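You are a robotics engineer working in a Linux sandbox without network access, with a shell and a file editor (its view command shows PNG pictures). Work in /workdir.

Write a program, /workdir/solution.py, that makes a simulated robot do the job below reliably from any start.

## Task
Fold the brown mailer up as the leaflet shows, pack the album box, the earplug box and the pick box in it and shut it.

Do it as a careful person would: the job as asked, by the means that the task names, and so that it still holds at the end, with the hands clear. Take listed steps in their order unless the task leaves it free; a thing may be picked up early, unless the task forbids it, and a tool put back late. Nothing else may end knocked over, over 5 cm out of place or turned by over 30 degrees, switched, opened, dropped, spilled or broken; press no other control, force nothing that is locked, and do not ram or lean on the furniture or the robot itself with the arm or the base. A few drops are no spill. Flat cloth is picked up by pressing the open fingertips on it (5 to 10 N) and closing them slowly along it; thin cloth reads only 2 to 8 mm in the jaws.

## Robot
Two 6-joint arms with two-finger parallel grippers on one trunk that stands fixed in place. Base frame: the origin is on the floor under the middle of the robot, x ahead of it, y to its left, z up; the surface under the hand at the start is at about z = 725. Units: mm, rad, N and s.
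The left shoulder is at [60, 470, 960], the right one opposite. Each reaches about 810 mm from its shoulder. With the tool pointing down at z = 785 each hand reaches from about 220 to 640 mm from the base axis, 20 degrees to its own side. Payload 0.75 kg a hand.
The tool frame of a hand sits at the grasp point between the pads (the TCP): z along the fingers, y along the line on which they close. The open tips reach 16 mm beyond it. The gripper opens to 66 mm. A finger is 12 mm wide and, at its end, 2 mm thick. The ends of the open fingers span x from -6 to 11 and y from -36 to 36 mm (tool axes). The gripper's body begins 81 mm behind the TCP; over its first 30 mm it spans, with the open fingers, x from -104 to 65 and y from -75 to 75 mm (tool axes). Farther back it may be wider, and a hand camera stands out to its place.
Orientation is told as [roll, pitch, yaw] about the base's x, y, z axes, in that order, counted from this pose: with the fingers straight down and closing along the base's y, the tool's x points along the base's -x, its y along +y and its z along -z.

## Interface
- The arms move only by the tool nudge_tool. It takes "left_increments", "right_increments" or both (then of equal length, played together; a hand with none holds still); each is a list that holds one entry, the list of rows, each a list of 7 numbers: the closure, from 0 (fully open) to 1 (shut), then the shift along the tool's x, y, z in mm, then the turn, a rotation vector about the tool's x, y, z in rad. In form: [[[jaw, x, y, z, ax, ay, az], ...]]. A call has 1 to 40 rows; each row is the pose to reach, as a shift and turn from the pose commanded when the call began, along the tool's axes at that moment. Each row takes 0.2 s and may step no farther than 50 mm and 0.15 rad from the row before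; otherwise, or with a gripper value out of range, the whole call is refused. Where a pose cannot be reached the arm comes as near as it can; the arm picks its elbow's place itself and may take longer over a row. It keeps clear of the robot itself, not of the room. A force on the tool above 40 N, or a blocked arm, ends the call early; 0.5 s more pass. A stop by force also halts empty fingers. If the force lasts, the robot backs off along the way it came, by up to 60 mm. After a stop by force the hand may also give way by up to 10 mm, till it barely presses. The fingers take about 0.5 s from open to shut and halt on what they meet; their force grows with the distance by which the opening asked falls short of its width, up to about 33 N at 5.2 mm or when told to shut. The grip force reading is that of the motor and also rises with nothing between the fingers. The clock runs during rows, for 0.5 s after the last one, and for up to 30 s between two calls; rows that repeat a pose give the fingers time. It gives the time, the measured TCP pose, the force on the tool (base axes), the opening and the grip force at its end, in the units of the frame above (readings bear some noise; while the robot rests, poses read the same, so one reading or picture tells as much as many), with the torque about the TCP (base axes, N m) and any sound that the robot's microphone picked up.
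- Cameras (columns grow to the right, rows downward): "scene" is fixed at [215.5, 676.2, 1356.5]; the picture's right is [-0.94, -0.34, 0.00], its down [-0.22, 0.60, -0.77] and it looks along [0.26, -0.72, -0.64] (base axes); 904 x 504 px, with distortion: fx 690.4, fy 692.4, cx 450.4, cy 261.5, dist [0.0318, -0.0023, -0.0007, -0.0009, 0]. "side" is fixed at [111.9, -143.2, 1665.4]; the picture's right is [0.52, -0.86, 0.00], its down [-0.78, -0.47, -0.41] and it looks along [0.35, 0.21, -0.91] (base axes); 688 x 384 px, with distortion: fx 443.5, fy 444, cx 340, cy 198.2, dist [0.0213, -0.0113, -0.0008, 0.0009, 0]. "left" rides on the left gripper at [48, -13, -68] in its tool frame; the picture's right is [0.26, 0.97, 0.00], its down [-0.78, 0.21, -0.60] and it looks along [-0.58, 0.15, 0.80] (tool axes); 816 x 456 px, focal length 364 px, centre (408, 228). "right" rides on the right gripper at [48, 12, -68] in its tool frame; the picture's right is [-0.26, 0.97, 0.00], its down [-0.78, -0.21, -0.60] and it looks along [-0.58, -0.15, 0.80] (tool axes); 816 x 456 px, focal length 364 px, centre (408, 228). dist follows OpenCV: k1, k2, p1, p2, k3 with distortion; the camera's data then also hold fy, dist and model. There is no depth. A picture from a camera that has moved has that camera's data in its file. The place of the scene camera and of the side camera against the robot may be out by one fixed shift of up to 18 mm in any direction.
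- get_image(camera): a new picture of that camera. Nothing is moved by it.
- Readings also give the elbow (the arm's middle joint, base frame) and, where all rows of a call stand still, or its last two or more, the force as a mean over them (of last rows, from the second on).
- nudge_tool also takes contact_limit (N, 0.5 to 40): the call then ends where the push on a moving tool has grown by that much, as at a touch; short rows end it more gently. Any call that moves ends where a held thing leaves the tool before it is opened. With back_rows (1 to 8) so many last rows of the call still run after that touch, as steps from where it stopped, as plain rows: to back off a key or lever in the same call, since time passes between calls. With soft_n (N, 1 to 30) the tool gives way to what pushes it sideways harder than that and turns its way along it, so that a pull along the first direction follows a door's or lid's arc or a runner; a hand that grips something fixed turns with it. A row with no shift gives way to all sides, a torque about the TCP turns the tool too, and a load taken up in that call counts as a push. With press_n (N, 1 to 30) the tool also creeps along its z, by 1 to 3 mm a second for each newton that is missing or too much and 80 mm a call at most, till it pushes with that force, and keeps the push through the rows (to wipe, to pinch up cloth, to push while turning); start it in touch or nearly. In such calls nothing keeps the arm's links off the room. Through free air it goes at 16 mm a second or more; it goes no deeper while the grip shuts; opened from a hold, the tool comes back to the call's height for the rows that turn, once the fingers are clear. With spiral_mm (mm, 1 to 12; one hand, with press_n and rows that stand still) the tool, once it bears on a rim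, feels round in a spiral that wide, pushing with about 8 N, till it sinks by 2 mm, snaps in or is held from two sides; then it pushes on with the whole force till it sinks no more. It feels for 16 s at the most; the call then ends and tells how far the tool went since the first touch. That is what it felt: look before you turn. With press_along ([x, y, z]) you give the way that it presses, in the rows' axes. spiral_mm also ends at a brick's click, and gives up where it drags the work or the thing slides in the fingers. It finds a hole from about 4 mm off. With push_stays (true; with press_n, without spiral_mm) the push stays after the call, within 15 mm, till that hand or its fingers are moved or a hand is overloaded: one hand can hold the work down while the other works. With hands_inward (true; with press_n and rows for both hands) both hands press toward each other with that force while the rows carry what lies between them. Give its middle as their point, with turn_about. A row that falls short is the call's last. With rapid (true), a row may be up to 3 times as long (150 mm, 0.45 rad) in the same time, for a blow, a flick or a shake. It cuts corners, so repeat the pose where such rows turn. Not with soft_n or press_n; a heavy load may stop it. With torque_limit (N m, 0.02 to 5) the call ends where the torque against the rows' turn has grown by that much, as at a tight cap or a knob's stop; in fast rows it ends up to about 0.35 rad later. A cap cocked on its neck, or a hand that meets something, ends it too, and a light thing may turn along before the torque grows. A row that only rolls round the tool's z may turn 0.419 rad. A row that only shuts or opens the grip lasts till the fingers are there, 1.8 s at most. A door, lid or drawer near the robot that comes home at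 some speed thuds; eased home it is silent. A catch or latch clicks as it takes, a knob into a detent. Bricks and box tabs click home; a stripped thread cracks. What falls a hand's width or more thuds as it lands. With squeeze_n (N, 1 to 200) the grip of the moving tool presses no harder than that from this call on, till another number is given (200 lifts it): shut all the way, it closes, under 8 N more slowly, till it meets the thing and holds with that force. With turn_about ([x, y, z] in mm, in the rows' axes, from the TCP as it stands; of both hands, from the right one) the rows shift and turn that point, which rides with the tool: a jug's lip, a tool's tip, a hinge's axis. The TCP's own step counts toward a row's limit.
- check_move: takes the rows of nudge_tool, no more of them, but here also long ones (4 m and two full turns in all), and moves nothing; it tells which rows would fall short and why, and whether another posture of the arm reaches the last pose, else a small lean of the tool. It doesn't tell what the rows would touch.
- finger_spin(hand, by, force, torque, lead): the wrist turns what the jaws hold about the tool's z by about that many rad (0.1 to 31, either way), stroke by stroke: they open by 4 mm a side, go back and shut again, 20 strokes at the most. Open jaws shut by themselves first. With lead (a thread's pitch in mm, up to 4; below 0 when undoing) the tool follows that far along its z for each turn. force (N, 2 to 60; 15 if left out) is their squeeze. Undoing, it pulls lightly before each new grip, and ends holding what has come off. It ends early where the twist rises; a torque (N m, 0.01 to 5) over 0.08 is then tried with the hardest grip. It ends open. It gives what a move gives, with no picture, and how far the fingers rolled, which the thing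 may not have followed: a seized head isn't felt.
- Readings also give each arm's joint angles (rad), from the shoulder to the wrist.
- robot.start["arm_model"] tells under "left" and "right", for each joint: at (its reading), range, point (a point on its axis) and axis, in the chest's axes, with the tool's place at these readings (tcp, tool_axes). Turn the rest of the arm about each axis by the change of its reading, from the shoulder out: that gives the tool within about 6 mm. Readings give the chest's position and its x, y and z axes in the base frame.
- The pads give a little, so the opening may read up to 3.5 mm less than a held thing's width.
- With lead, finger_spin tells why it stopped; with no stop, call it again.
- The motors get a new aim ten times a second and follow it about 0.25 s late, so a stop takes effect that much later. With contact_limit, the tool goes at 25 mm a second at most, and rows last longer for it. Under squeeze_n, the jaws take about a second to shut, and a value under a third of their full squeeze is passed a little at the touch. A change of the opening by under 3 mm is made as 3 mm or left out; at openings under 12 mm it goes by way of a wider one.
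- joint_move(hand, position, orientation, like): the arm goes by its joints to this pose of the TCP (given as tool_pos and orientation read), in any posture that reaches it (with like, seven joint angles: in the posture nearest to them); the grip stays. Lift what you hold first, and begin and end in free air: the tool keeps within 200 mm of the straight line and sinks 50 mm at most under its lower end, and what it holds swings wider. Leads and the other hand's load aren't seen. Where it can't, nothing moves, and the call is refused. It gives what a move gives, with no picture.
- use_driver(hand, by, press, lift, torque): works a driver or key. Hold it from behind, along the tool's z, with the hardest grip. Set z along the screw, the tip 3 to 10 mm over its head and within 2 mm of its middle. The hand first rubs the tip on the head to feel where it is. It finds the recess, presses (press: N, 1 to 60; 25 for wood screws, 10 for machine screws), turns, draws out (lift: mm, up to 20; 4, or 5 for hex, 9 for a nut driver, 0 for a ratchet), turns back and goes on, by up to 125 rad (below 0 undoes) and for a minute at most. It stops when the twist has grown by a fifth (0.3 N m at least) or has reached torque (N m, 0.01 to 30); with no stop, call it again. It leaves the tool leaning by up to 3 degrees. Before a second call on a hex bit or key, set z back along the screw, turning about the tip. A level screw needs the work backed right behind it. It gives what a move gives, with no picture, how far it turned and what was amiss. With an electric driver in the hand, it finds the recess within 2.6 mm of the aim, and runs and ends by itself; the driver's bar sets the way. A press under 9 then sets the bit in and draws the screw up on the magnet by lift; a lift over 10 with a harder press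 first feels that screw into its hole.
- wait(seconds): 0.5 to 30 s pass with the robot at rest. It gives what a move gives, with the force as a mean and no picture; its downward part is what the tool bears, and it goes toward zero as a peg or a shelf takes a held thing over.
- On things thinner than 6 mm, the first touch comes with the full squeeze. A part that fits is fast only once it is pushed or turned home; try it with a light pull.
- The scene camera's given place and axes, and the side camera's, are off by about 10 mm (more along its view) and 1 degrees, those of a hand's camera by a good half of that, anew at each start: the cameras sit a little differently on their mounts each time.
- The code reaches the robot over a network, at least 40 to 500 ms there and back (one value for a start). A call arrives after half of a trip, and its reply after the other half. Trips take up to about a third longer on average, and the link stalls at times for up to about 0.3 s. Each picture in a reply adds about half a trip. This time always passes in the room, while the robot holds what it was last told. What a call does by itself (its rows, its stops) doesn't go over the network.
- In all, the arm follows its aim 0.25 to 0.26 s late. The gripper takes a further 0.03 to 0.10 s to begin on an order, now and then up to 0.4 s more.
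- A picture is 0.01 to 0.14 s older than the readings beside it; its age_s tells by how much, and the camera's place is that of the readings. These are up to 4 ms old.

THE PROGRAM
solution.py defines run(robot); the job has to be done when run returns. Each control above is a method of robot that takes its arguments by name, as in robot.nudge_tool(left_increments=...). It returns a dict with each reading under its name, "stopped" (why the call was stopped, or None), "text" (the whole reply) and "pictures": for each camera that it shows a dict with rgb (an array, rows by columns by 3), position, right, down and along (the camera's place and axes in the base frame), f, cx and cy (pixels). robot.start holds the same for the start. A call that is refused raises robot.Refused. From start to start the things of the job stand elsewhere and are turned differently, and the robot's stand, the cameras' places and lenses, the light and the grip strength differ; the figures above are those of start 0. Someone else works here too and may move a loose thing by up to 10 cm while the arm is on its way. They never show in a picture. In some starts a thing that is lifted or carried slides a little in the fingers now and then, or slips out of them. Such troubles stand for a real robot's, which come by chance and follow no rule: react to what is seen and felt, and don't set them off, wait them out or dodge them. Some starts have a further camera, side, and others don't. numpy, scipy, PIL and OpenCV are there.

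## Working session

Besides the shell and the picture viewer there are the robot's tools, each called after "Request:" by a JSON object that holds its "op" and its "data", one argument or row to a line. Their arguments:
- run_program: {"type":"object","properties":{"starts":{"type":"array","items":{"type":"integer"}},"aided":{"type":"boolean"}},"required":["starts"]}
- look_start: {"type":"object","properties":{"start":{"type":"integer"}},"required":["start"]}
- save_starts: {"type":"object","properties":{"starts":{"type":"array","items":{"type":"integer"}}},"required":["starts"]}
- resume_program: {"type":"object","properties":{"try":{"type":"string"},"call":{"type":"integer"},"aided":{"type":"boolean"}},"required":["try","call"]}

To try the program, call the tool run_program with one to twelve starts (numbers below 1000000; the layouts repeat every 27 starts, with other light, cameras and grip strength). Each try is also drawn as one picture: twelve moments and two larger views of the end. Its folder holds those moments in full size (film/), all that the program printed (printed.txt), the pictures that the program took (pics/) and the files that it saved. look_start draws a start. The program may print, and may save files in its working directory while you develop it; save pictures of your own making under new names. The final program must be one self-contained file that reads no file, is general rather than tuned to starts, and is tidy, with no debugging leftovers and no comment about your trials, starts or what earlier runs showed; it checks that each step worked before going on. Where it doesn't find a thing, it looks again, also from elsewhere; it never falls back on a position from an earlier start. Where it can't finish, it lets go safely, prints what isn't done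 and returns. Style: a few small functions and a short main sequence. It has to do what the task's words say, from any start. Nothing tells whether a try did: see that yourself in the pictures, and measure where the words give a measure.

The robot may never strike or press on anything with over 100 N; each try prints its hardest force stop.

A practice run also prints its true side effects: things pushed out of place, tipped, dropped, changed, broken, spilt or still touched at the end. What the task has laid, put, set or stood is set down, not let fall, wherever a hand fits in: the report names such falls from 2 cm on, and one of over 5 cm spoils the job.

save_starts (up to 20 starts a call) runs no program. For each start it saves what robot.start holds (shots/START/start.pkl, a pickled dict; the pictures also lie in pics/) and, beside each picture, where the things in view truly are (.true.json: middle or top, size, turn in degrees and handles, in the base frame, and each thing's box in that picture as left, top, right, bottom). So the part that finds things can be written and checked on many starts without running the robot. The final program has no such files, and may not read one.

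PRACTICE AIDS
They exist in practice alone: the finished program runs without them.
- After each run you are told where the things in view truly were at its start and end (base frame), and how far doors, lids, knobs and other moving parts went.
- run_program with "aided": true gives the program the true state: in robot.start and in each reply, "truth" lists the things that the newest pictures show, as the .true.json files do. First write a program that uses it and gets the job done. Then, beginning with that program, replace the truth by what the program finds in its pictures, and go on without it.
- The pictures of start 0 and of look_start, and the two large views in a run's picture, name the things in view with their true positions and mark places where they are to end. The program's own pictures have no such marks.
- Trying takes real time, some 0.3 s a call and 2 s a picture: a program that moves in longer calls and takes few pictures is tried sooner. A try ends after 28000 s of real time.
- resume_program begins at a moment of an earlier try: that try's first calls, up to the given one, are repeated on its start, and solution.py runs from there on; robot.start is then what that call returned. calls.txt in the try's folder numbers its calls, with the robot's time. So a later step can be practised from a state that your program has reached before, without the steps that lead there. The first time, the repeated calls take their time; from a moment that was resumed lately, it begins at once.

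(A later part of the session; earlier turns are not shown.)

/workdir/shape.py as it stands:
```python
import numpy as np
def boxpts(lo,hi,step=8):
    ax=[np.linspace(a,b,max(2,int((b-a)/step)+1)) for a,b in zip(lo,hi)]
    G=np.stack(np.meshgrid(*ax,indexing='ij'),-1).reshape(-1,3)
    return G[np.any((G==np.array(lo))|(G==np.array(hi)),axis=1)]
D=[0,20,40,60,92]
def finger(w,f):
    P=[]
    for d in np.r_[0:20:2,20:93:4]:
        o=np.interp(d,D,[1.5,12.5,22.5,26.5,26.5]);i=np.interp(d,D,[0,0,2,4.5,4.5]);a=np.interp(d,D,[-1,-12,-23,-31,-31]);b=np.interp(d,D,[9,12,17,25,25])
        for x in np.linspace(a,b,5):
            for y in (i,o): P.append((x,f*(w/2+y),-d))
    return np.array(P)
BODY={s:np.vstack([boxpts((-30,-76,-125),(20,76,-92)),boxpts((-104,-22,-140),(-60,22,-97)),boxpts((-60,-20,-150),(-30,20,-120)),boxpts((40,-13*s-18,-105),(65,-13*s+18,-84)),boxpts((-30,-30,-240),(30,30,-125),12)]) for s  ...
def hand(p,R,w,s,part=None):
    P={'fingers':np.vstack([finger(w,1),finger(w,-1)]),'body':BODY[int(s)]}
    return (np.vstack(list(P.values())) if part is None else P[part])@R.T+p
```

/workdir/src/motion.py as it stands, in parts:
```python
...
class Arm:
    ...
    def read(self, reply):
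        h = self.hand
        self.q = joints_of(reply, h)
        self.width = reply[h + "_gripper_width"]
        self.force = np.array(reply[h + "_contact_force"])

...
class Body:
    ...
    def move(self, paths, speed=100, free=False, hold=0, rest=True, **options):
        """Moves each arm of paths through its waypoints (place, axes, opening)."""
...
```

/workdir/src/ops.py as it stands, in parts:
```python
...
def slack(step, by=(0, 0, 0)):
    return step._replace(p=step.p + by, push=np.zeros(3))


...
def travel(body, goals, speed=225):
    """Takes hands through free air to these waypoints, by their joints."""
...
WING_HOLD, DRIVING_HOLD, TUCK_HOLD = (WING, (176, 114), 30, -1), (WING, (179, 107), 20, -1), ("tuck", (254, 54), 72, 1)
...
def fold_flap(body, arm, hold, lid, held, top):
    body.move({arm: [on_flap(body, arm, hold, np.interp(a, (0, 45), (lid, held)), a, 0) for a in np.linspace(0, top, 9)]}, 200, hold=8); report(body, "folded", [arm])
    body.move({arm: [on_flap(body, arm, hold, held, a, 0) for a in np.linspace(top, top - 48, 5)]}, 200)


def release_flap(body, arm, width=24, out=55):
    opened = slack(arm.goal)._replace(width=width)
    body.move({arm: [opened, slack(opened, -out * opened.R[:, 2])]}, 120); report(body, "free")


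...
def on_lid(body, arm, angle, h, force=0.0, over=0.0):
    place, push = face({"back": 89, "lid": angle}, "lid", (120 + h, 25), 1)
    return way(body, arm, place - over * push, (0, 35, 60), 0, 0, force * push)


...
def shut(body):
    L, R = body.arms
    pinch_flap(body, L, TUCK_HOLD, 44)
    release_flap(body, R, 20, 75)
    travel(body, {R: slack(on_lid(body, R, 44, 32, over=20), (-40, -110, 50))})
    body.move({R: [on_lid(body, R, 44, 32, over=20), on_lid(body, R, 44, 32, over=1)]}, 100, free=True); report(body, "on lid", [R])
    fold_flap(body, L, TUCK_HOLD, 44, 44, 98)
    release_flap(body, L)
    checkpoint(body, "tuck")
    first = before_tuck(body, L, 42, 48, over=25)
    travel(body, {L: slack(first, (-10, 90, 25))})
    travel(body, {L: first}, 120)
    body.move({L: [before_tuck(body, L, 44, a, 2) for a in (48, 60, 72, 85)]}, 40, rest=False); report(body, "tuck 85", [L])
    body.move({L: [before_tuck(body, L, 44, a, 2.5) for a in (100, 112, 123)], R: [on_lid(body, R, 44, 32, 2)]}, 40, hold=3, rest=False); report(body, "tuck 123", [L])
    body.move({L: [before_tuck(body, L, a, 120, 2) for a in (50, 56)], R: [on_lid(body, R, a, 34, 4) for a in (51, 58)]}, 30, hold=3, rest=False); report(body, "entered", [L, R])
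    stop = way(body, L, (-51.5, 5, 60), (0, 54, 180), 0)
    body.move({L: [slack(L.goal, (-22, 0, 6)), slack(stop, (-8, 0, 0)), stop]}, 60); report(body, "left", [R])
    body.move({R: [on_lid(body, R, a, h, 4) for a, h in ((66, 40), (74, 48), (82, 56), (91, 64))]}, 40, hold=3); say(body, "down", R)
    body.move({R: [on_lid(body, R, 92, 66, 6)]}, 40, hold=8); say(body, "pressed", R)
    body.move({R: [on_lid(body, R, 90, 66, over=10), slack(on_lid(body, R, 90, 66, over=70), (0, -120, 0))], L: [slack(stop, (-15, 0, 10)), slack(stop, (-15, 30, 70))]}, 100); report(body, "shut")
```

```bash
cd /workdir; cat src/devlog.py; for f in 6 13 16 17 18 19; do echo "--- exp$f"; cat src/exp$f.py; done; cat build.py dry.py
```

```text
import pickle, base64


class Logged:
    """Development only: keeps every call and its reply."""
    def __init__(self, robot):
        self.r = robot; self.start = robot.start; self.Refused = robot.Refused
        self.log = [("start", {}, self.slim(robot.start))]
        self.truth = {}
        self.see(robot.start)
    def see(self, r):
        for t in r.get("truth") or []:
            self.truth[t["name"].replace("brown mailer ", "").replace("brown ", "")] = dict(t, call=len(self.log) - 1)
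    def slim(self, r):
        o = {k: v for k, v in r.items() if k != "pictures"}
        o["pictures"] = {c: {a: b for a, b in p.items() if a != "rgb"} for c, p in (r.get("pictures") or {}).items()}
        return o
    def __getattr__(self, name):
        def call(**k):
            try:
                r = getattr(self.r, name)(**k)
            except Exception as e:
                self.log.append((name, k, {"refused": str(e)})); raise
            self.log.append((name, k, self.slim(r))); self.see(r)
            return r
        return call
    def note(self, tag, **k):
        self.log[-1][2].setdefault("notes", []).append((tag, k))
    def save(self):
        pickle.dump(self.log, open("log.pkl", "wb"))


def short(n):
    n = n.replace("left ", "L").replace("right ", "R").replace("front ear", "fe").replace("back ear", "be").replace("lid wing", "wing").replace("wall top", "top")
    return n.replace(" wall", "").replace(" flap", "").replace("outer", "out").replace("inner", "in").replace(" ", "")


def angles(robot):
    now = len(robot.log) - 1
    m = robot.truth.get("mailer")
    if not m: return ""
    return f"M{m['centre'][0]:.0f},{m['centre'][1]:.0f},{m['yaw'] + 90:.0f}" + (f" t{m['tilt']:.0f} " if m['tilt'] else " ") + " ".join(
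        f"{short(n)}={t['now']:.0f}" for n, t in sorted(robot.truth.items()) if "now" in t and t["call"] == now and abs(t["now"]) > 1.4 and not (short(n)[1:] in ("fe", "be", "out") and abs(t["now"] - 89.6) < 0.7))


def true_mailer(robot):
    m = robot.truth["mailer"]
    return np.array([m["centre"][0], m["centre"][1], TABLE_Z, np.radians(m["yaw"] + 90)])


def checkpoint(body, name, **extra):
    extra.update(pose=body.mailer, offset=getattr(body, "offset", None))
    state = {a.hand: dict(vars(a), goal=tuple(a.goal)) for a in body.arms}
    body.robot.note("checkpoint", name=name, blob=base64.b64encode(pickle.dumps((state, extra))).decode())
    print("CHECKPOINT", name, len(body.robot.log) - 1)


def restore(body, blob):
    state, extra = pickle.loads(base64.b64decode(blob))
    for a in body.arms:
        vars(a).update(state[a.hand]); a.goal = Step(*a.goal)
    body.mailer, body.offset = extra['pose'], extra.get('offset')
    return extra


def report(body, tag, arms=(), *_):
    o = f"{len(body.robot.log) - 1} {tag}:"
    pose = getattr(body, "mailer", None)
    for a in arms if pose is not None else []:
        p, Rr = a.pose(); e = rz(pose[3]).T @ (p - a.goal[0]); p = rz(pose[3]).T @ (p + Rr @ [4, 0, 0] - pose[:3])
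        o += f" {a.hand[0]}({p[0]:.0f},{p[1]:.0f},{p[2]:.0f}) e({e[0]:.0f},{e[1]:.0f},{e[2]:.0f})"
    body.robot.note("report", tag_=tag, **{a.hand: a.pose() for a in body.arms})
    print(o, "|", angles(body.robot))


def run(robot):
    robot = Logged(robot)
    np.set_printoptions(precision=2, suppress=True, linewidth=200)
    try:
        main(robot)
    except Failed as e:
        print("FAILED", e)
    except Exception:
        import traceback; print(traceback.format_exc().replace('^', '').replace('~', '')[-600:])
    finally:
        robot.save()


def hinge(robot, name):
    return next((t["now"] for n, t in robot.truth.items() if "now" in t and short(n) == name), 0.0)


def follow(body):
    """Development only: moves body.mailer as the true mailer has moved."""
    if "mailer" not in body.robot.truth or globals().get("DRY"): return
    new = true_mailer(body.robot)
    if body.offset is None: body.offset = body.mailer - new
    body.mailer = new + body.offset


def say(body, tag, arm):
    report(body, f"{tag} w{arm.width} " + "".join(t for t in body.reply["text"].split("\n") if t.startswith("heard")), [arm])


def true_box(body, name):
    t = body.robot.truth.get(name + " box") or {"centre": {"album": (275, 307), "earplug": (574, -264), "pick": (545, 206)}[name], "yaw": {"album": 87, "earplug": 62, "pick": 86}[name]}
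    return np.array([*t["centre"][:2], TABLE_Z, np.radians(t["yaw"])])
--- exp6


def main(robot):
    body = Body(robot); L, R = body.arms
    restore(body, BLOB); follow(body)
    press(body, R, (-10, 25), (-90, 25, 90), 46, (0, -1, -16))
    raise_wall(body, L, "back", 60)
    g = L.goal
    body.move({L: [slack(g), slack(g, (0, 50, 10)), slack(g, (-30, 80, 20))]}, 150); report(body, "back free")
    hold_side(body, L, 10)
    drag(body, np.array([368, 0, TABLE_Z, 0])); follow(body)
    let_go(body, R)
    press(body, R, (-80, 30), (-90, 25, 90), 46, (0, -4, -17))
    let_go(body, L)
    prise(body, L, -80, 124.7, 44.7, 55); report(body, "free")
    hold_side(body, L, 8)
    let_go(body, R); follow(body)
    press(body, R, (20, 30), (0, 16, 40), 0, (0, 0, -16))
    let_go(body, L)
    checkpoint(body, "fear")
    raise_wall(body, L, "front", 135)
    look(body, "scene")
    body.move({L: [under_wall(body, L, "front", a) for a in (120, 100, 85)]}, 80); report(body, "back off")
    body.move({L: [slack(L.goal, (0, 50, 10))]}, 100); report(body, "front free")
    checkpoint(body, "front")
    look(body, "scene")
--- exp13


def main(robot):
    body = Body(robot); L, R = body.arms
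    restore(body, BLOB); follow(body)
    fold_back(body, R)
    look(body, "scene")
    checkpoint(body, "walls")
    body.move({R: [slack(on_front(body, R, 105, 50), (0, -120, 0))]}, 200); follow(body)
    grip_front(body, R); say(body, "gripped", R)
    let_go(body, L); follow(body)
    checkpoint(body, "gripped")
    fold_ear(body, L, "back")
    fold_ear(body, L, "front")
    look(body, "scene")
    checkpoint(body, "ears")
--- exp16


def on_wall(body, arm, wall, angle, r, v, axes, force):
    place, push = face({wall: angle}, wall, (49 + r if wall == "back" else -49 - r, v), force)
    return way(body, arm, place, axes, 0, 0, push)


BACK = [(58, 82, 62, (0, 60, 54), 0), (75, 82, 62, (0, 60, 50), 1), (105, 62, 50, (0, 55, 42), 2), (122, 60, 30, (0, 45, 35), 3), (135, 60, 20, (0, 35, 30), 4),
        (145, 60, 20, (0, 30, 30), 7), (155, 60, 20, (0, 28, 30), 11), (165, 60, 20, (0, 26, 30), 15)]
FRONT = [(35, 52, 45, (0, 40, 85), 0), (70, 52, 45, (0, 30, 90), 1), (100, 55, 35, (0, 22, 130), 2.5), (122, 58, 25, (0, 28, 165), 3), (135, 58, 20, (0, 32, 170), 4),
         (145, 58, 20, (0, 35, 175), 7), (155, 58, 20, (0, 37, 175), 11), (165, 58, 20, (0, 38, 175), 15)]


def main(robot):
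    body = Body(robot); L, R = body.arms
    restore(body, BLOB); follow(body)
    out = rz(body.mailer[3]) @ (0, -1, 0)
    for wall, table in (("back", BACK), ("front", FRONT)):
        path = [on_wall(body, R, wall, *x) for x in table]
        body.move({R: [slack(path[0], 110 * out + (0, 0, 45)), slack(path[0], 40 * out + (0, 0, 10)), path[0]]}, 200)
        body.move({R: path[1:5]}, 80, rest=False); report(body, "135", [R])
        for step in path[5:]:
            body.move({R: [step]}, 40, hold=3, rest=False); report(body, "more", [R])
        body.take(robot.wait(seconds=3)); report(body, "dwell")
        look(body, "scene")
        back = [slack(step) for step in path[:0:-1]]
        body.move({R: back + [slack(back[-1], 110 * out + (0, 0, 45))]}, 120); report(body, "free")
        if wall == "back":
            body.move({R: [slack(R.goal, (-70, -50, 10))]}, 200)
    checkpoint(body, "walls")
--- exp17


def swap(body, old, new):
    leave_front(body, old)
    body.move({old: [slack(old.goal, (0, 170 * old.side, 20))], new: [slack(on_front(body, new, 105, 50), (0, 170 * new.side, 20))]}, 200); follow(body)
    grip_front(body, new); follow(body); report(body, "swapped")


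def main(robot):
    body = Body(robot); L, R = body.arms
    restore(body, BLOB); follow(body)
    raise_side(body, R, L)
    stand_back(body, R)
    checkpoint(body, "raised")
    roll_side(body, R)
    checkpoint(body, "right")
    swap(body, L, R)
    body.move({L: [slack(L.goal, (0, 60, 0))]}, 200)
    raise_side(body, L, R)
    roll_side(body, L)
    leave_front(body, R)
    body.move({R: [slack(R.goal, (0, -140, 20))]}, 200); follow(body); report(body, "tray")
    look(body, "scene")
    checkpoint(body, "tray")
--- exp18


def swap(body, old, new):
    leave_front(body, old)
    body.move({old: [slack(old.goal, (0, 170 * old.side, 20))], new: [slack(on_front(body, new, 105, 50), (0, 170 * new.side, 20))]}, 200); follow(body)
    grip_front(body, new); follow(body); report(body, "swapped")


def to_front(body, arm):
    travel(body, {arm: slack(on_front(body, arm, 105, 50), (0, 130 * arm.side, 20))}); follow(body)
    grip_front(body, arm); follow(body); report(body, "holding")


def off_front(body, arm):
    leave_front(body, arm)
    body.move({arm: [slack(arm.goal, (0, 150 * arm.side, 20))]}, 200); follow(body)


def main(robot):
    body = Body(robot); L, R = body.arms
    restore(body, BLOB); follow(body)
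    seat(body, R)
    leave_front(body, L)
    body.move({L: [slack(L.goal, (-20, 60, 25))]}, 200); follow(body)
    open_lid(body, L)
    body.move({L: [slack(L.goal, (0, 60, 0))]}, 200)
    leave_side(body, R)
    to_front(body, R)
    travel(body, {L: way(body, L, (-15, 250, 90), (0, 53, 90), 56, 1)})
    raise_side(body, L, R)
    roll_side(body, L)
    seat(body, L)
    off_front(body, R)
    leave_side(body, L); follow(body)
    body.move({L: [slack(L.goal, (0, 120, 20))]}, 200)
    checkpoint(body, "tray")
    for level, (name, arm) in enumerate((("earplug", R), ("pick", L), ("album", L))):
        hold = take(body, arm, name, true_box(body, name) + [*body.offset[:2], 0, 0]); follow(body)
        put_in(body, arm, name, hold, level); follow(body)
        print(name, {k: v for k, v in robot.truth.get(name + " box", {}).items() if k in ("centre", "yaw", "tilt")})
    look(body, "scene")
    checkpoint(body, "packed")
--- exp19


def main(robot):
    body = Body(robot); L, R = body.arms
    restore(body, BLOB); follow(body)
    grip_side(body, R); follow(body)
    pinch_flap(body, L, WING_HOLD, -27)
    fold_flap(body, L, WING_HOLD, -27, -15, 120)
    release_flap(body, L)
    body.move({L: [slack(L.goal, (-20, 120, 0))]}, 200)
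    release_side(body, R); follow(body)
    grip_side(body, L); follow(body)
    pinch_flap(body, R, DRIVING_HOLD, -18)
    fold_flap(body, R, DRIVING_HOLD, -18, -12, 100); follow(body)
    release_side(body, L); follow(body)
    checkpoint(body, "wings")
    wings_in(body, R, L, -12); follow(body)
    look(body, "scene")
    checkpoint(body, "in")
    if hinge(robot, "Lwing") > 80 or globals().get("DRY"):
        shut(body)
        robot.wait(seconds=5); report(body, "end")
        look(body, "scene")
import sys,pickle,glob,re
# build.py exp.py [run checkpoint]
parts=['kin','motion','vision']+[p for p in ['model','common','ops'] if glob.glob(f'/workdir/src/{p}.py')]+['devlog']
src=''.join(open(f'/workdir/src/{p}.py').read() for p in parts)+open('/workdir/src/'+sys.argv[1]).read()
blob=None
if len(sys.argv)>2:
    d=glob.glob(f'/workdir/runs/{sys.argv[2]}*')[0];L=pickle.load(open(d+'/log.pkl','rb'))
    calls=[l.split() for l in open(d+'/calls.txt')]
    for i,(n,k,r) in enumerate(L):
        for tag,c in r.get('notes',[]):
            if tag=='checkpoint' and c['name']==sys.argv[3]: blob=c['blob'];at=i
    last=int(calls[-1][0]);print('try',d.split('/')[-1],'call',last-(len(L)-1-at),'(log',at,'of',len(L)-1,', calls',last,')')
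src+=f'\n\nBLOB = {blob!r}\nSTAGE = {(sys.argv[3] if blob else None)!r}\n'
open('/workdir/solution.py','w').write(src);compile(src,'solution.py','exec')
# dry run of solution.py on a kinematic stand-in: reach and clearance warnings
from dev import *
import shape, io, contextlib
from scipy.spatial import cKDTree
class Fake:
    class Refused(Exception): pass
    def __init__(s,start,sent=None):
        s.start={k:v for k,v in start.items()}; s.last=dict(start); s.n=0; s.t=0; s.warn={}
        s.sent=sent or {h:fk(h,joints_of(start,h)) for h in SIDE}; s.w={h:start[h+'_gripper_width'] for h in SIDE}
    def reply(s):
        r=dict(s.last); r['stopped']=None; r['text']=''; r['time']=s.t; r.pop('truth',None); r['pictures']={}
        for h in SIDE:
            q=ik(h,*s.sent[h]); k=-SIDE[h]; r[h+'_joint angles']=[k*q[0],q[1],0,q[2],k*q[3],q[4],k*q[5]]; r[h+'_gripper_width']=s.w[h]
        s.n+=1; return r
    def check(s,warn):
        P={}
        for h in SIDE:
            p,R=s.sent[h]; q=ik(h,p,R); w=np.linalg.norm(p-HAND*R[:,2]-shoulder(h))
            if w>585: warn[h+' reach']=min(warn.get(h+' reach',1e9),605-w)
            m=np.minimum(q-JOINT_RANGE[:,0],JOINT_RANGE[:,1]-q)
            for j in np.flatnonzero(m<0.1): warn[f'{h} j{j}']=min(warn.get(f'{h} j{j}',9),np.degrees(m[j]))
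            if q[4]<0.12: warn[h+' wrist straight']=min(warn.get(h+' wrist straight',99),np.degrees(q[4]))
            P[h]=X=shape.hand(p+16*R[:,2],R,s.w[h],SIDE[h])
            d=np.linalg.norm(np.c_[np.maximum(X[:,0]-180,0),np.maximum(X[:,2]-833,0)],axis=1).min()
            if d<20: warn[h+' platform']=min(warn.get(h+' platform',99),d)
            z=shape.hand(p+16*R[:,2],R,s.w[h],SIDE[h],'body')[:,2].min()-725
            if z<12: warn[h+' body-table']=min(warn.get(h+' body-table',99),z)
        d=cKDTree(P['left']).query(P['right'],distance_upper_bound=30)[0].min()
        if d<30: warn['hands']=min(warn.get('hands',99),d)
    def nudge_tool(s,left_increments=None,right_increments=None,**k):
        rows={h:r[0] for h,r in (('left',left_increments),('right',right_increments)) if r}; s0=dict(s.sent); warn={}
        for i in range(len(next(iter(rows.values())))):
            for h in rows:
                r=rows[h][i]; p,R=s0[h]; new=(p+R@r[1:4],R@rotmat(r[4:7]))
                if np.linalg.norm(new[0]-s.sent[h][0])>50 or np.linalg.norm(rotvec(s.sent[h][1].T@new[1]))>0.15: warn[h+' STEP']=i
                s.sent[h]=new; s.w[h]=66*(1-r[0])
            s.check(warn); s.t+=0.2
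        s.t+=0.8
        for k,v in warn.items(): s.warn.setdefault(k,[]).append((s.n+1,round(float(v))))
        return s.reply()
    def joint_move(s,hand,position,orientation,**k):
        s.sent[hand]=(np.array(position),ori2R(orientation)); s.t+=3; return s.reply()
    def wait(s,seconds): s.t+=seconds; return s.reply()
if __name__=='__main__':
    ns={}; exec(compile(open('solution.py').read(),'solution.py','exec'),ns)
    start=pickle.load(open(f'shots/{sys.argv[1] if len(sys.argv)>1 else 21}/start.pkl','rb')); sent=None
    if ns.get('BLOB'):
        import base64; st=pickle.loads(base64.b64decode(ns['BLOB']))[0]; sent={h:st[h]['sent'] for h in SIDE}
    f=Fake(start,sent); ns['look']=lambda *a,**k:None; ns['DRY']=True
    ns['report']=lambda body,tag,*a,**k: print(f.n,tag,end='; ') if os.environ.get('V') else 0
    ns['checkpoint']=lambda *a,**k:None
    ns['Logged'].save=lambda s:None
    ns['Arm'].aim=lambda s,q,*a:q
    ns['run'](f); print('\ntime',round(f.t),'calls',f.n)
    for k,v in f.warn.items(): print('!!',k,' '.join(f'{a}:{b}' for a,b in v)[:200])
```

```bash
cd /workdir; python3 - <<'E'
s=open('src/ops.py').read()
s=s.replace("""    release_flap(body, R, 20, 75)
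    travel(body, {R: slack(on_lid(body, R, 44, 32, over=20), (-40, -110, 50))})
""","""    release_flap(body, R, 20, 48)
    body.move({R: [slack(R.goal, (0, -50, 25))]}, 150)
    travel(body, {R: slack(on_lid(body, R, 44, 32, over=20), (-20, -110, 50))})
""")
s=s.replace("fold_flap(body, L, TUCK_HOLD, 44, 44, 98)","fold_flap(body, L, TUCK_HOLD, 44, 44, 94)")
s=s.replace("""    travel(body, {L: slack(first, (-10, 90, 25))})
""","""    body.move({L: [slack(L.goal, (15, 60, 30))]}, 150)
    travel(body, {L: slack(first, (0, 90, 40))})
""")
open('src/ops.py','w').write(s)
E
python3 build.py exp19.py 037 packed; V=1 python3 dry.py
```

```text
try 037_start21 call 276 (log 71 of 71 , calls 276 )
4 holding w0.0 ; 7 pinched w0.0 ; 8 folded; 10 free; 17 holding w0.0 ; 20 pinched w0.0 ; 21 folded; 27 pressed; 28 lid 10; 29 lid 28; 30 lid 44; 31 in; 34 pinched w0.0 ; 35 free; 38 on lid; 39 folded; 41 free; 45 tuck 85; 46 tuck 123; 47 entered; 48 left; 49 down w0.0 ; 50 pressed w0.0 ; 51 shut; 52 end; 
time 180 calls 52
!! right platform 35:13 36:14
!! left platform 43:0 51:17
```

```bash
cd /workdir; python3 - <<'E'
s=open('src/ops.py').read()
s=s.replace("""    travel(body, {L: slack(first, (0, 90, 40))})
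""","""    travel(body, {L: slack(first, (20, 90, 90))})
""")
open('src/ops.py','w').write(s)
E
python3 build.py exp19.py 037 packed; V=1 python3 dry.py
```

```text
try 037_start21 call 276 (log 71 of 71 , calls 276 )
4 holding w0.0 ; 7 pinched w0.0 ; 8 folded; 10 free; 17 holding w0.0 ; 20 pinched w0.0 ; 21 folded; 27 pressed; 28 lid 10; 29 lid 28; 30 lid 44; 31 in; 34 pinched w0.0 ; 35 free; 38 on lid; 39 folded; 41 free; 45 tuck 85; 46 tuck 123; 47 entered; 48 left; 49 down w0.0 ; 50 pressed w0.0 ; 51 shut; 52 end; 
time 180 calls 52
!! right platform 35:13 36:14
!! left platform 43:0 51:17
```

```bash
cd /workdir; cat shape.py design.py dev.py; cat > /tmp/t.py <<'E'
import sys; sys.path.insert(0,'/workdir')
from dev import *
ns={}; exec(open('solution.py').read(),ns)
import types
class B: mailer=np.array([368,0,725,0.])
class A: side=1;hand='left'
b=B();a=A()
s1=ns['on_flap'](b,a,ns['TUCK_HOLD'],44,46,24,55); s2=ns['slack'](ns['before_tuck'](b,a,42,48,over=25),(20,90,90)); s3=ns['before_tuck'](b,a,42,48,over=25)
for s in (s1,s2,s3): print(s.p.round(), np.degrees(ns['joints'](a,s)).round(), s.R[:,2].round(2))
E
python3 /tmp/t.py
```

```text
import numpy as np
def boxpts(lo,hi,step=8):
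    ax=[np.linspace(a,b,max(2,int((b-a)/step)+1)) for a,b in zip(lo,hi)]
    G=np.stack(np.meshgrid(*ax,indexing='ij'),-1).reshape(-1,3)
    return G[np.any((G==np.array(lo))|(G==np.array(hi)),axis=1)]
D=[0,20,40,60,92]
def finger(w,f):
    P=[]
    for d in np.r_[0:20:2,20:93:4]:
        o=np.interp(d,D,[1.5,12.5,22.5,26.5,26.5]);i=np.interp(d,D,[0,0,2,4.5,4.5]);a=np.interp(d,D,[-1,-12,-23,-31,-31]);b=np.interp(d,D,[9,12,17,25,25])
        for x in np.linspace(a,b,5):
            for y in (i,o): P.append((x,f*(w/2+y),-d))
    return np.array(P)
BODY={s:np.vstack([boxpts((-30,-76,-125),(20,76,-92)),boxpts((-104,-22,-140),(-60,22,-97)),boxpts((-60,-20,-150),(-30,20,-120)),boxpts((40,-13*s-18,-105),(65,-13*s+18,-84)),boxpts((-30,-30,-240),(30,30,-125),12)]) for s in (1,-1)}
def hand(p,R,w,s,part=None):
    P={'fingers':np.vstack([finger(w,1),finger(w,-1)]),'body':BODY[int(s)]}
    return (np.vstack(list(P.values())) if part is None else P[part])@R.T+p
from dev import *
import shape, types
ns=lib(); globals().update({k:v for k,v in ns.items() if not k.startswith('__') and k not in('load','run')})
def mk(x=360,y=0,yaw=0):
    b=types.SimpleNamespace(mailer=np.array([x,y,725,np.radians(yaw)]))
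    b.left,b.right=[types.SimpleNamespace(hand=h,side=SIDE[h]) for h in SIDE]; return b
def pname(p): return p if isinstance(p,str) else 'LR'[p[1]<0]+p[0].replace(' ','')
def poly_dist(P,poly):
    a=poly;b=np.roll(poly,-1,0);d=b-a
    t=np.clip(((P[:,None]-a)*d).sum(2)/np.maximum((d*d).sum(1),1e-9),0,1); dist=np.linalg.norm(P[:,None]-a-t[...,None]*d,axis=2).min(1)
    inside=np.array([cv2.pointPolygonTest(poly.astype(np.float32),(float(x),float(y)),False)>0 for x,y in P]) if len(P) else np.zeros(0,bool)
    return np.where(inside,0,dist)
def gaps(b,arm,step,angles,limit=12,other=None):
    out={}
    for part in ('fingers','body'):
        X=shape.hand(step.p,step.R,step.width,arm.side,part); Y=(X-b.mailer[:3])@rz(b.mailer[3])
        for p in PANELS:
            O=folded(angles,p,[(0,0,1.4),(1,0,1.4),(0,1,1.4),(0,0,2.4)]); Z=(Y-O[0])@(O[1:]-O[0]).T
            Z=Z[abs(Z[:,2])<limit+2]
            if len(Z):
                pd=poly_dist(Z[:,:2],PANELS[p][3].astype(float)); d=np.hypot(pd,Z[:,2]).min()-1.4
                ins=Z[pd==0,2]
                if len(ins) and ins.min()<0<ins.max() and d<3: d=-min(-ins.min(),ins.max())
                if d<limit: out[part[0]+':'+pname(p)]=round(d)
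        d=np.linalg.norm(np.c_[np.maximum(X[:,0]-180,0),np.maximum(X[:,2]-833,0)],axis=1).min()
        if d<20: out[part[0]+':platform']=round(d)
        if part=='body' and X[:,2].min()-725<limit: out['b:table']=round(X[:,2].min()-725)
    q=ik(arm.hand,step.p-16*step.R[:,2],step.R); w=np.linalg.norm(step.p-216*step.R[:,2]-shoulder(arm.hand))
    if w>580: out['reach']=round(605-w)
    m=np.degrees(np.minimum(q-JOINT_RANGE[:,0],JOINT_RANGE[:,1]-q))
    for j in np.flatnonzero(m<8): out[f'j{j}']=round(m[j])
    if q[4]<0.15: out['straight']=round(np.degrees(q[4]))
    if other:
        from scipy.spatial import cKDTree
        d=cKDTree(shape.hand(step.p,step.R,step.width,arm.side)).query(shape.hand(other.p,other.R,other.width,-arm.side))[0].min()
        if d<35: out['hand']=round(d)
    return ' '.join(f'{k}={v}' for k,v in out.items())


def _grid(p):
    poly=PANELS[p][3].astype(np.float32); lo=poly.min(0)-40; hi=poly.max(0)+40
    m=np.full((int(hi[1]-lo[1]),int(hi[0]-lo[0])),255,np.uint8); cv2.fillPoly(m,[np.round(poly-lo).astype(np.int32)],0)
    return lo,cv2.distanceTransform(m,cv2.DIST_L2,5)
GRID={p:_grid(p) for p in PANELS}
_hand={}
def dense(w,s):
    k=(round(w),s)
    if k not in _hand:
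        F=np.vstack([shape.finger(w,1),shape.finger(w,-1)])
        B=np.vstack([shape.boxpts((-30,-76,-125),(20,76,-92),6),shape.boxpts((-104,-22,-140),(-60,22,-97),6),shape.boxpts((-60,-20,-150),(-30,20,-120),6),shape.boxpts((40,-13*s-18,-105),(65,-13*s+18,-84),6),shape.boxpts((-30,-30,-260),(30,30,-125),8)])
        _hand[k]=np.vstack([F,B])
    return _hand[k]
def frames(angles):
    return {p:folded(angles,p,[(0,0,1.4),(1,0,1.4),(0,1,1.4),(0,0,2.4)]) for p in PANELS}
def clear(b,arm,step,F,skip=(),skipd=25,other=None,cap=30):
    """least clearance and what it is to; points less than skipd from the tips may touch the panels in skip"""
    H=dense(step.width,arm.side); X=H@step.R.T+step.p; Y=(X-b.mailer[:3])@rz(b.mailer[3]); far=-H[:,2]>skipd; out={}
    for p,O in F.items():
        Z=((Y[far] if p in skip else Y)-O[0])@(O[1:]-O[0]).T; lo,G=GRID[p]; I=(Z[:,:2]-lo).round().astype(int)
        ok=(abs(Z[:,2])<cap)&(I>=0).all(1)&(I[:,0]<G.shape[1])&(I[:,1]<G.shape[0])
        if ok.any():
            pd=G[I[ok,1],I[ok,0]]; z=Z[ok,2]; d=np.hypot(pd,z).min()-1.4
            if d<2.5:
                near=abs(z)<4
                if (near&(pd==0)).any():
                    m=np.zeros(G.shape,np.uint8); inner=cv2.distanceTransform((G==0).astype(np.uint8),cv2.DIST_L2,3); d=min(d,-inner[I[ok,1],I[ok,0]][near].max()*0.3)
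            out[pname(p)]=d
    out['platform']=np.linalg.norm(np.c_[np.maximum(X[:,0]-180,0),np.maximum(X[:,2]-833,0)],axis=1).min()-5
    out['table']=X[far,2].min()-725
    q=ik(arm.hand,step.p-16*step.R[:,2],step.R); out['reach']=(605-np.linalg.norm(step.p-216*step.R[:,2]-shoulder(arm.hand)))-8
    m=np.degrees(np.minimum(q-JOINT_RANGE[:,0],JOINT_RANGE[:,1]-q)); out[f'j{m.argmin()}']=m.min()*3; out['straight']=np.degrees(q[4])*1.5-8
    if other is not None: out['hand']=other.query(X[::3],distance_upper_bound=60)[0].min()-10
    k=min(out,key=out.get); return out[k],k
def tree(step,side):
    from scipy.spatial import cKDTree
    return cKDTree(dense(step.width,side)@step.R.T+step.p)
def search(fn,yaws,leans,towards,n=6):
    r=sorted(((fn((y,l,t)),(y,l,t)) for y in yaws for l in leans for t in towards),key=lambda x:-x[0][0])
    return '; '.join(f'{a}:{c:.0f}{k}' for (c,k),a in r[:n])
import sys; sys.path.insert(0,'/workdir/src')
from kin import *
import pickle, glob, json, os
np.set_printoptions(precision=2,suppress=True,linewidth=200)
def load(run):
    d=glob.glob(f'/workdir/runs/{run}*')[0]
    L=pickle.load(open(d+'/log.pkl','rb'))
    files=sorted(f for f in glob.glob(d+'/pics/*.png'))
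    by={}
    for f in files: by.setdefault(f[:-4].split('_')[-1],[]).append(f)
    cnt={c:0 for c in by}; last={}
    for n,k,r in L:
        if 'left_tool_pos' in r: last=r
        for c,p in r.get('pictures',{}).items():
            if c in by and cnt[c]<len(by[c]):
                p['file']=by[c][cnt[c]]; cnt[c]+=1; p['reading']=last; p['truth']=r.get('truth'); p['name']=c
    return L
def pics(L,names=None):
    out=[]
    for i,(n,k,r) in enumerate(L):
        for c,p in r.get('pictures',{}).items():
            if 'file' in p and (names is None or c in names):
                p['rgb']=cv2.imread(p['file'])[:,:,::-1].copy(); p['call']=i; out.append(p)
    return out
def truth(r):
    return {t['name'].replace('brown mailer ','').replace('brown ',''):t for t in (r.get('truth') or [])}
def proj(p,X,R=None,c=None):
    R=np.array([p['right'],p['down'],p['along']]) if R is None else R
    c=p['position'] if c is None else c
    Y=(np.asarray(X,float)-c)@R.T
    x,y=Y[...,0]/Y[...,2],Y[...,1]/Y[...,2]
    if 'dist' in p:
        k1,k2,p1,p2,k3=p['dist']; r2=x*x+y*y; g=1+r2*(k1+r2*(k2+r2*k3))
        x,y=x*g+2*p1*x*y+p2*(r2+2*x*x),y*g+p1*(r2+2*y*y)+2*p2*x*y
    return np.stack([p['f']*x+p['cx'],p.get('fy',p['f'])*y+p['cy']],-1)
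def lib(*extra):
    ns={}
    parts=['kin','motion','vision']+[p for p in ['model','common','ops'] if glob.glob(f'/workdir/src/{p}.py')]+['devlog']+list(extra)
    exec(compile(''.join(open(f'/workdir/src/{p}.py').read() for p in parts),'lib','exec'),ns); return ns
def ckpt(L,name=None):
    import base64
    for n,k,r in L:
        for tag,c in r.get('notes',[]):
            if tag=='checkpoint' and (name is None or c['name']==name): return pickle.loads(base64.b64decode(c['blob']))
def arms_of(ns,L,state):
    A={h:ns['Arm'](h,L[0][2]) for h in SIDE}
    for h in A: vars(A[h]).update(state[h])
    return A
def view_of(ns,A,p):
    for a in A.values(): a.read(p['reading'])
    return ns['View'](p,A.get(p['name']))
def sent_of(L,state):
    S={h:state[h]['sent'] for h in SIDE};out=[]
    for n,k,r in L:
        for h in SIDE:
            if h+'_increments' in k:
                row=k[h+'_increments'][0][-1];p,R=S[h];S[h]=(p+R@row[1:4],R@rotmat(row[4:7]))
        out.append(dict(S))
    return out
[301. 108. 867.] [ -42.   36.  142. -150.   88.   88.] [ 0.31 -0.95 -0.01]
[335.  95. 989.] [ -75.   11.  104.   60.   64. -103.] [ 0.81 -0.   -0.59]
[315.   5. 899.] [ -80.   33.   88.   61.   65. -111.] [ 0.81 -0.   -0.59]
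```

```bash
cd /workdir; python3 - <<'E'
s=open('src/ops.py').read()
s=s.replace("""slack(L.goal, (15, 60, 30))]}, 150)""","""slack(L.goal, (40, 40, 150))]}, 200)""")
s=s.replace("slack(first, (20, 90, 90))","slack(first, (20, 70, 70))")
open('src/ops.py','w').write(s)
E
python3 build.py exp19.py 037 packed; python3 dry.py
```

```text
try 037_start21 call 276 (log 71 of 71 , calls 276 )

time 179 calls 52
!! right platform 35:13 36:14
!! left platform 51:17
```

Request:
{"op": "resume_program", "data": {
  "try": "037_start21",
  "call": 276,
  "aided": true
}}

```text
start 21: the program ran to its end; ended at 1047 s after 54 calls; force stops 0; side effects: none; picture: runs/040_start21/film.png
truly, at the start (base frame, mm): brown mailer middle [347.0, 9.0, 726.0], turned -91.0 degrees; album box middle [275.0, 307.0, 733.0], turned 87.0 degrees; brown mailer inside top [351.0, 9.0, 728.0], turned -91.0 degrees; earplug box middle [574.0, -264.0, 733.0], turned 62.0 degrees; pick box middle [545.0, 206.0, 733.0], turned 86.0 degrees; brown mailer right outer wall middle [345.0, -110.0, 726.0], turned to -0.0 degrees (shut 90.0, open 0.0); brown mailer right wall top middle [344.0, -149.0, 726.0], turned to -0.0 degrees (shut 90.0, open 0.0); brown mailer right front ear middle [262.0, -90.0, 726.0], turned to -0.0 degrees (shut 90.0, open 0.0); brown mailer right back ear middle [428.0, -94.0, 726.0], turned to 0.0 degrees (shut 90.0, open 0.0); brown mailer right inner wall middle [343.0, -187.0, 726.0], turned to -0.0 degrees (shut 90.0, open 0.0); brown mailer front wall middle [263.0, 11.0, 726.0], turned to 0.0 degrees (shut 90.0, open 0.0); brown mailer back wall middle [432.0, 7.0, 726.0], turned to -0.0 degrees (shut 90.0, open 0.0); brown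 mailer right lid wing middle [511.0, -93.0, 726.0], turned to 0.0 degrees (shut 90.0, open 0.0); brown mailer left inner wall middle [352.0, 205.0, 726.0], turned to -0.0 degrees (shut 90.0, open 0.0); brown mailer lid middle [515.0, 5.0, 726.0], turned to -0.0 degrees (shut 90.0, open 0.0); brown mailer left wall top middle [351.0, 167.0, 726.0], turned to -0.0 degrees (shut 90.0, open 0.0)
truly, at the end (base frame, mm): brown mailer middle [363.0, -24.0, 726.0], turned -123.0 degrees; album box middle [370.0, -37.0, 768.0], turned -123.0 degrees; brown mailer inside top [366.0, -26.0, 728.0], turned -123.0 degrees; earplug box middle [366.0, -28.0, 736.0], turned -33.0 degrees; pick box middle [369.0, -30.0, 752.0], turned 146.0 degrees; brown mailer tuck flap middle [337.0, -7.0, 872.0], turned to 73.7 degrees (shut 90.0, open 0.0); brown mailer lid middle [383.0, -37.0, 839.0], turned to 28.9 degrees (shut 90.0, open 0.0); brown mailer right lid wing middle [325.0, -87.0, 825.0], turned to 87.5 degrees (shut 90.0, open 0.0); brown mailer left lid wing middle [405.0, 36.0, 825.0], turned to 87.5 degrees (shut 90.0, open 0.0); brown mailer front wall middle [322.0, 2.0, 762.0], turned to 90.8 degrees (shut 90.0, open 0.0); brown mailer right wall top middle [319.0, -91.0, 798.0], turned to 80.2 degrees (shut 90.0, open 0.0); brown mailer left wall top middle [407.0, 43.0, 798.0], turned to 82.2 degrees (shut 90.0, open 0.0); brown mailer right back ear middle [341.0, -106.0, 760.0], turned to 89.4 degrees (shut 90.0, open 0.0); brown mailer left inner wall middle [405.0, 40.0, 764.0], turned to 97.1 degrees (shut 90.0, open 0.0); brown mailer left outer wall middle [409.0, 46.0, 762.0], turned to 89.7 degrees (shut 90.0, open 0.0); brown mailer right inner wall middle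 [321.0, -88.0, 764.0], turned to 99.1 degrees (shut 90.0, open 0.0)
truly, parts that move: brown mailer right outer wall turns from 90 (shut) to 0 (open) degrees: -0 at the start, -0 to 89.9 on the way, 89.7 at the end; brown mailer right wall top turns from 90 (shut) to 0 (open) degrees: -0 at the start, -0 to 81.1 on the way, 80.2 at the end; brown mailer right front ear turns from 90 (shut) to 0 (open) degrees: -0 at the start, -0 to 89.5 on the way, 89.4 at the end; brown mailer right back ear turns from 90 (shut) to 0 (open) degrees: 0 at the start, 0 to 89.5 on the way, 89.4 at the end; brown mailer right inner wall turns from 90 (shut) to 0 (open) degrees: -0 at the start, -0 to 99.5 on the way, 99.1 at the end; brown mailer front wall turns from 90 (shut) to 0 (open) degrees: 0 at the start, 0 to 90.9 on the way, 90.8 at the end; brown mailer back wall turns from 90 (shut) to 0 (open) degrees: -0 at the start, -0 to 91.1 on the way, 91.1 at the end; brown mailer right lid wing turns from 90 (shut) to 0 (open) degrees: 0 at the start, -0.7 to 100 on the way, 87.5 at the end
 Rin=99 Rtop=81
10 free: | M377,-4,-1 back=90 front=90 Lwing=67 lid=-22 Rin=100 Rtop=81
17 holding w8.8 : l(-16,80,58) e(1,-0,0) | M378,-6,-1 back=90 front=90 Lin=98 Lwing=67 Ltop=83 lid=-22 Rtop=80
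20 pinched w1.8 : r(69,-106,128) e(-1,1,-0) | M378,-6,-1 back=90 front=90 Lin=98 Lwing=67 Ltop=83 lid=-20 Rtop=80
21 folded: r(29,-65,138) e(-1,1,0) | M378,-6,-1 back=90 front=90 Lin=98 Lwing=67 Ltop=83 lid=-14 Rwing=100 Rtop=80
CHECKPOINT wings 24
27 pressed: l(28,64,138) e(-4,-4,1) r(29,-68,138) e(-0,-0,0) | M379,-6,-2 Lin=97 Lwing=109 Ltop=82 lid=-14 Rin=99 Rwing=95 Rtop=80
28 lid 10: l(6,65,129) e(-2,-4,3) r(8,-70,126) e(1,-1,1) | M384,-6,-4 Lin=97 Lwing=108 Ltop=82 lid=8 Rin=99 Rwing=93 Rtop=80
29 lid 28: l(-9,65,111) e(-3,-3,1) r(-7,-69,109) e(1,-1,0) | M385,-6,-5 Lin=97 Lwing=107 Ltop=82 lid=26 Rin=99 Rwing=92 Rtop=80
30 lid 44: l(-17,65,94) e(-3,-3,1) r(-15,-70,93) e(1,-2,1) | M385,-6,-4 t1 Lin=97 Lwing=106 Ltop=82 lid=42 Rin=99 Rwing=93 Rtop=80
31 in: | M383,-6,-3 t1 Lwing=88 Ltop=82 lid=42 Rin=99 Rwing=88 Rtop=80
CHECKPOINT in 32
35 pinched w1.8 : l(-41,54,172) e(0,-0,1) | M383,-6,-3 t1 front=90 Lwing=88 Ltop=82 lid=41 Rin=99 Rwing=88 Rtop=80
36 free: | M382,-7,-2 front=90 Lwing=88 Ltop=82 lid=40 Rin=99 Rwing=88 Rtop=80 tuck=2
39 on lid: r(31,-24,98) e(1,1,1) | M381,-7,-2 back=91 Lwing=88 Ltop=82 lid=39 Rin=99 Rwing=88 Rtop=80 tuck=3
40 folded: l(-45,53,112) e(-3,-1,-0) | M387,-11,-3 t1 back=91 Lin=97 Lwing=88 Ltop=82 lid=43 Rwing=88 Rtop=80 tuck=90
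42 free: | M381,-9,-3 back=91 Lwing=88 Ltop=82 lid=36 Rin=99 Rwing=88 Rtop=80 tuck=48
CHECKPOINT tuck 42
46 tuck 85: l(-49,6,115) e(1,1,0) | M382,-9,-6 back=91 front=90 Lwing=88 Ltop=82 lid=36 Rin=99 Rwing=88 Rtop=80 tuck=96
47 tuck 123: l(-26,6,99) e(0,1,0) | M382,-9,-6 back=91 front=90 Lwing=88 Ltop=82 lid=38 Rin=99 Rwing=88 Rtop=80 tuck=132
48 entered: l(-29,7,83) e(3,2,1) r(27,-25,98) e(4,0,6) | M381,-9,-7 back=91 front=90 Lwing=88 Ltop=82 lid=42 Rin=99 Rwing=88 Rtop=80 tuck=133
49 left: r(21,-24,95) e(-2,1,3) | M379,-9,-8 back=91 front=90 Lwing=88 lid=49 Rin=99 Rwing=88 Rtop=80 tuck=106
50 down w0.0 : r(16,-28,95) e(30,-4,22) | M375,-13,-10 back=91 front=91 Lwing=88 lid=48 Rin=99 Rwing=88 Rtop=80 tuck=107
51 pressed w0.0 : r(16,-28,96) e(32,-3,23) | M375,-13,-10 back=91 front=91 Lwing=88 lid=48 Rin=99 Rwing=88 Rtop=80 tuck=107
52 shut: | M363,-24,-33 front=91 Lin=97 Lwing=88 Ltop=82 lid=29 Rwing=88 Rtop=80 tuck=74
53 end: | M363,-24,-33 front=91 Lin=97 Lwing=88 Ltop=82 lid=29 Rwing=88 Rtop=80 tuck=74
```

View /workdir/runs/040_start21/film.png

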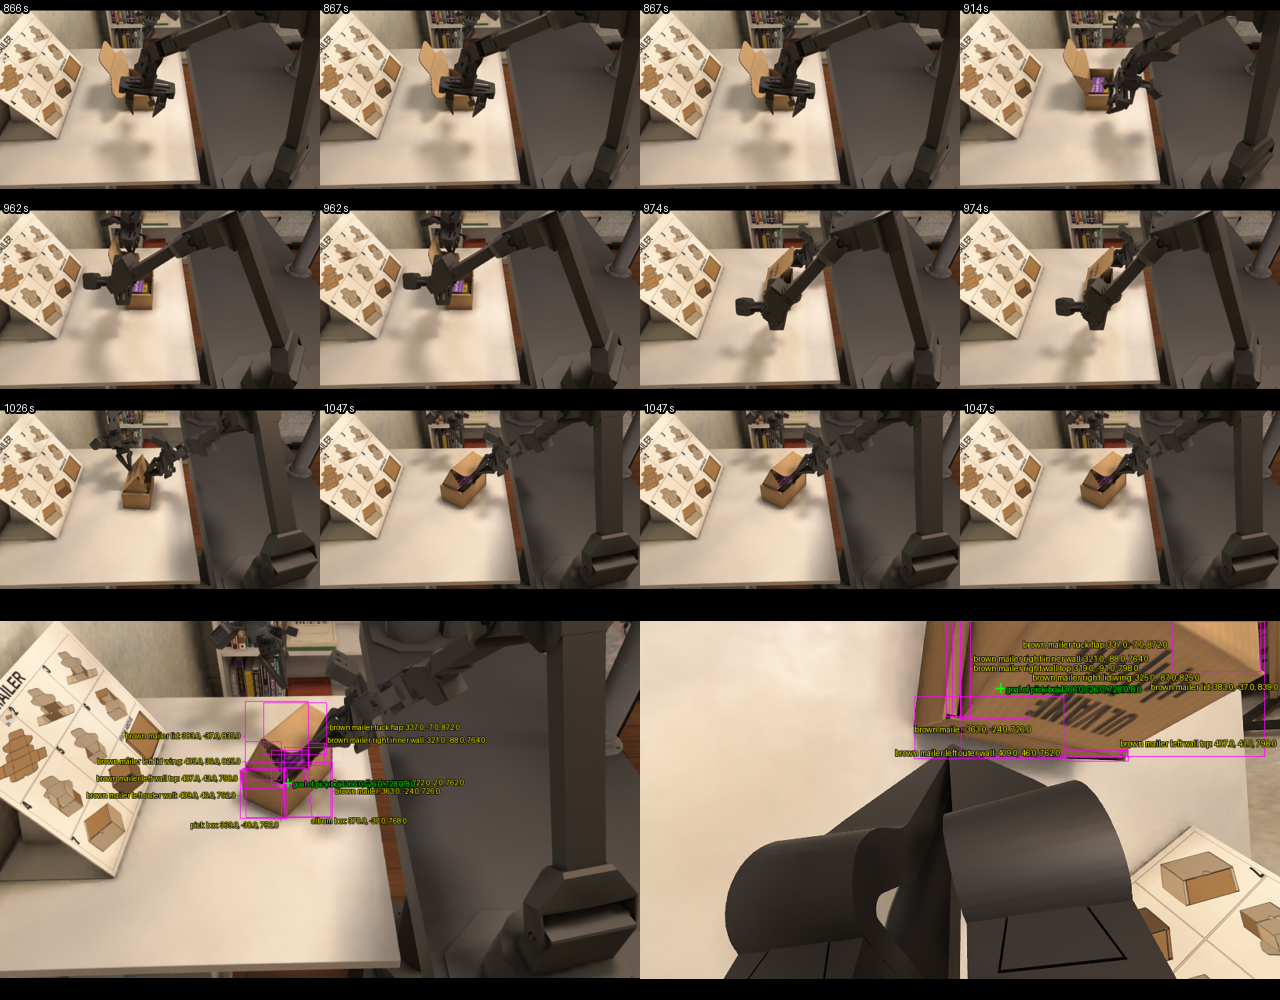

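```bash
cd /workdir; cat hist.py show.py; ls runs/040_start21 runs/040_start21/film runs/040_start21/pics
```

```text
import pickle, sys
name = sys.argv[1]
for run in sys.argv[2:]:
    import glob
    d = glob.glob(f"runs/{run}_*")[0]
    log = pickle.load(open(d + "/log.pkl", "rb"))
    o = []
    for i, (n, k, r) in enumerate(log):
        for t in r.get("truth") or []:
            if t["name"].endswith(name) and "now" in t:
                tags = [x[1].get("tag_") for x in r.get("notes", []) if x[0] == "report"]
                o.append(f"{i}{'(' + tags[0] + ')' if tags else ''}:{t['now']:.1f}")
    print(run, " ".join(o))
from dev import *
# show.py run cam [cols] [x0 y0 x1 y1] : montage of a run's pictures
L=load(sys.argv[1]);P=[p for p in pics(L,sys.argv[2].split(',')) if p['call']>0 and p['call']>=int(os.environ.get('FROM',0)) and p['call']<=int(os.environ.get('TO',9999))]
cols=int(sys.argv[3]) if len(sys.argv)>3 else 3;W=int(os.environ.get('W',1500))//cols;ims=[]
for p in P:
    im=p['rgb'][:,:,::-1]
    if len(sys.argv)>4 and p['name'] not in SIDE: x0,y0,x1,y1=map(int,sys.argv[4:8]);im=im[y0:y1,x0:x1]
    im=(255*(im/255.)**0.75).astype(np.uint8)
    H=int(W*im.shape[0]/im.shape[1]) if not ims else ims[0].shape[0]
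    im=cv2.resize(im,(W,H),interpolation=cv2.INTER_AREA if W<im.shape[1] else cv2.INTER_CUBIC);cv2.putText(im,f"{p['call']} {p['name']}",(3,16),0,0.55,(0,0,255),2);ims.append(im)
while len(ims)%cols: ims.append(ims[0]*0)
cv2.imwrite('/workdir/pics/a.png',np.vstack([np.hstack(ims[i:i+cols]) for i in range(0,len(ims),cols)]))
runs/040_start21:
calls.txt
film
film.png
log.pkl
pics
printed.txt
solution.py

runs/040_start21/film:
00_866s.png
01_867s.png
02_867s.png
03_914s.png
04_962s.png
05_962s.png
06_974s.png
07_974s.png
08_1026s.png
09_1047s.png
10_1047s.png
11_1047s.png

runs/040_start21/pics:
344_scene.json
344_scene.png
378_scene.json
378_scene.png
401_scene.json
401_scene.png
```

```bash
cd /workdir; python3 - <<'E'
import cv2,numpy as np
a=cv2.imread('runs/040_start21/film/08_1026s.png');b=cv2.imread('runs/040_start21/pics/401_scene.png');c=cv2.imread('runs/040_start21/pics/378_scene.png')
print(a.shape,b.shape)
f=lambda im:cv2.resize((255*(im[30:330,330:630]/255.)**0.7).astype(np.uint8),None,fx=1.7,fy=1.7,interpolation=cv2.INTER_CUBIC)
cv2.imwrite('pics/a.png',np.hstack([f(cv2.resize(a,b.shape[1::-1])),f(b),f(c)]))
E
tail -22 runs/040_start21/calls.txt | cut -c1-60
```

```text
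(400, 640, 3) (504, 904, 3)
309 977.5 s nudge_tool
310 980.2 s nudge_tool
311 983.2 s nudge_tool
312 985.5 s nudge_tool
313 987.8 s nudge_tool
314 993.1 s nudge_tool
315 996.4 s nudge_tool
316 1002.7 s nudge_tool
317 1006.1 s nudge_tool
318 1008.6 s nudge_tool
319 1011.3 s nudge_tool
320 1018.0 s nudge_tool
321 1020.7 s nudge_tool
322 1023.6 s nudge_tool
323 1026.3 s nudge_tool
324 1028.8 s nudge_tool
325 1031.5 s nudge_tool
326 1034.9 s nudge_tool
327 1038.0 s nudge_tool
328 1041.3 s nudge_tool
329 1047.0 s wait
330 1047.2 s get_image
```

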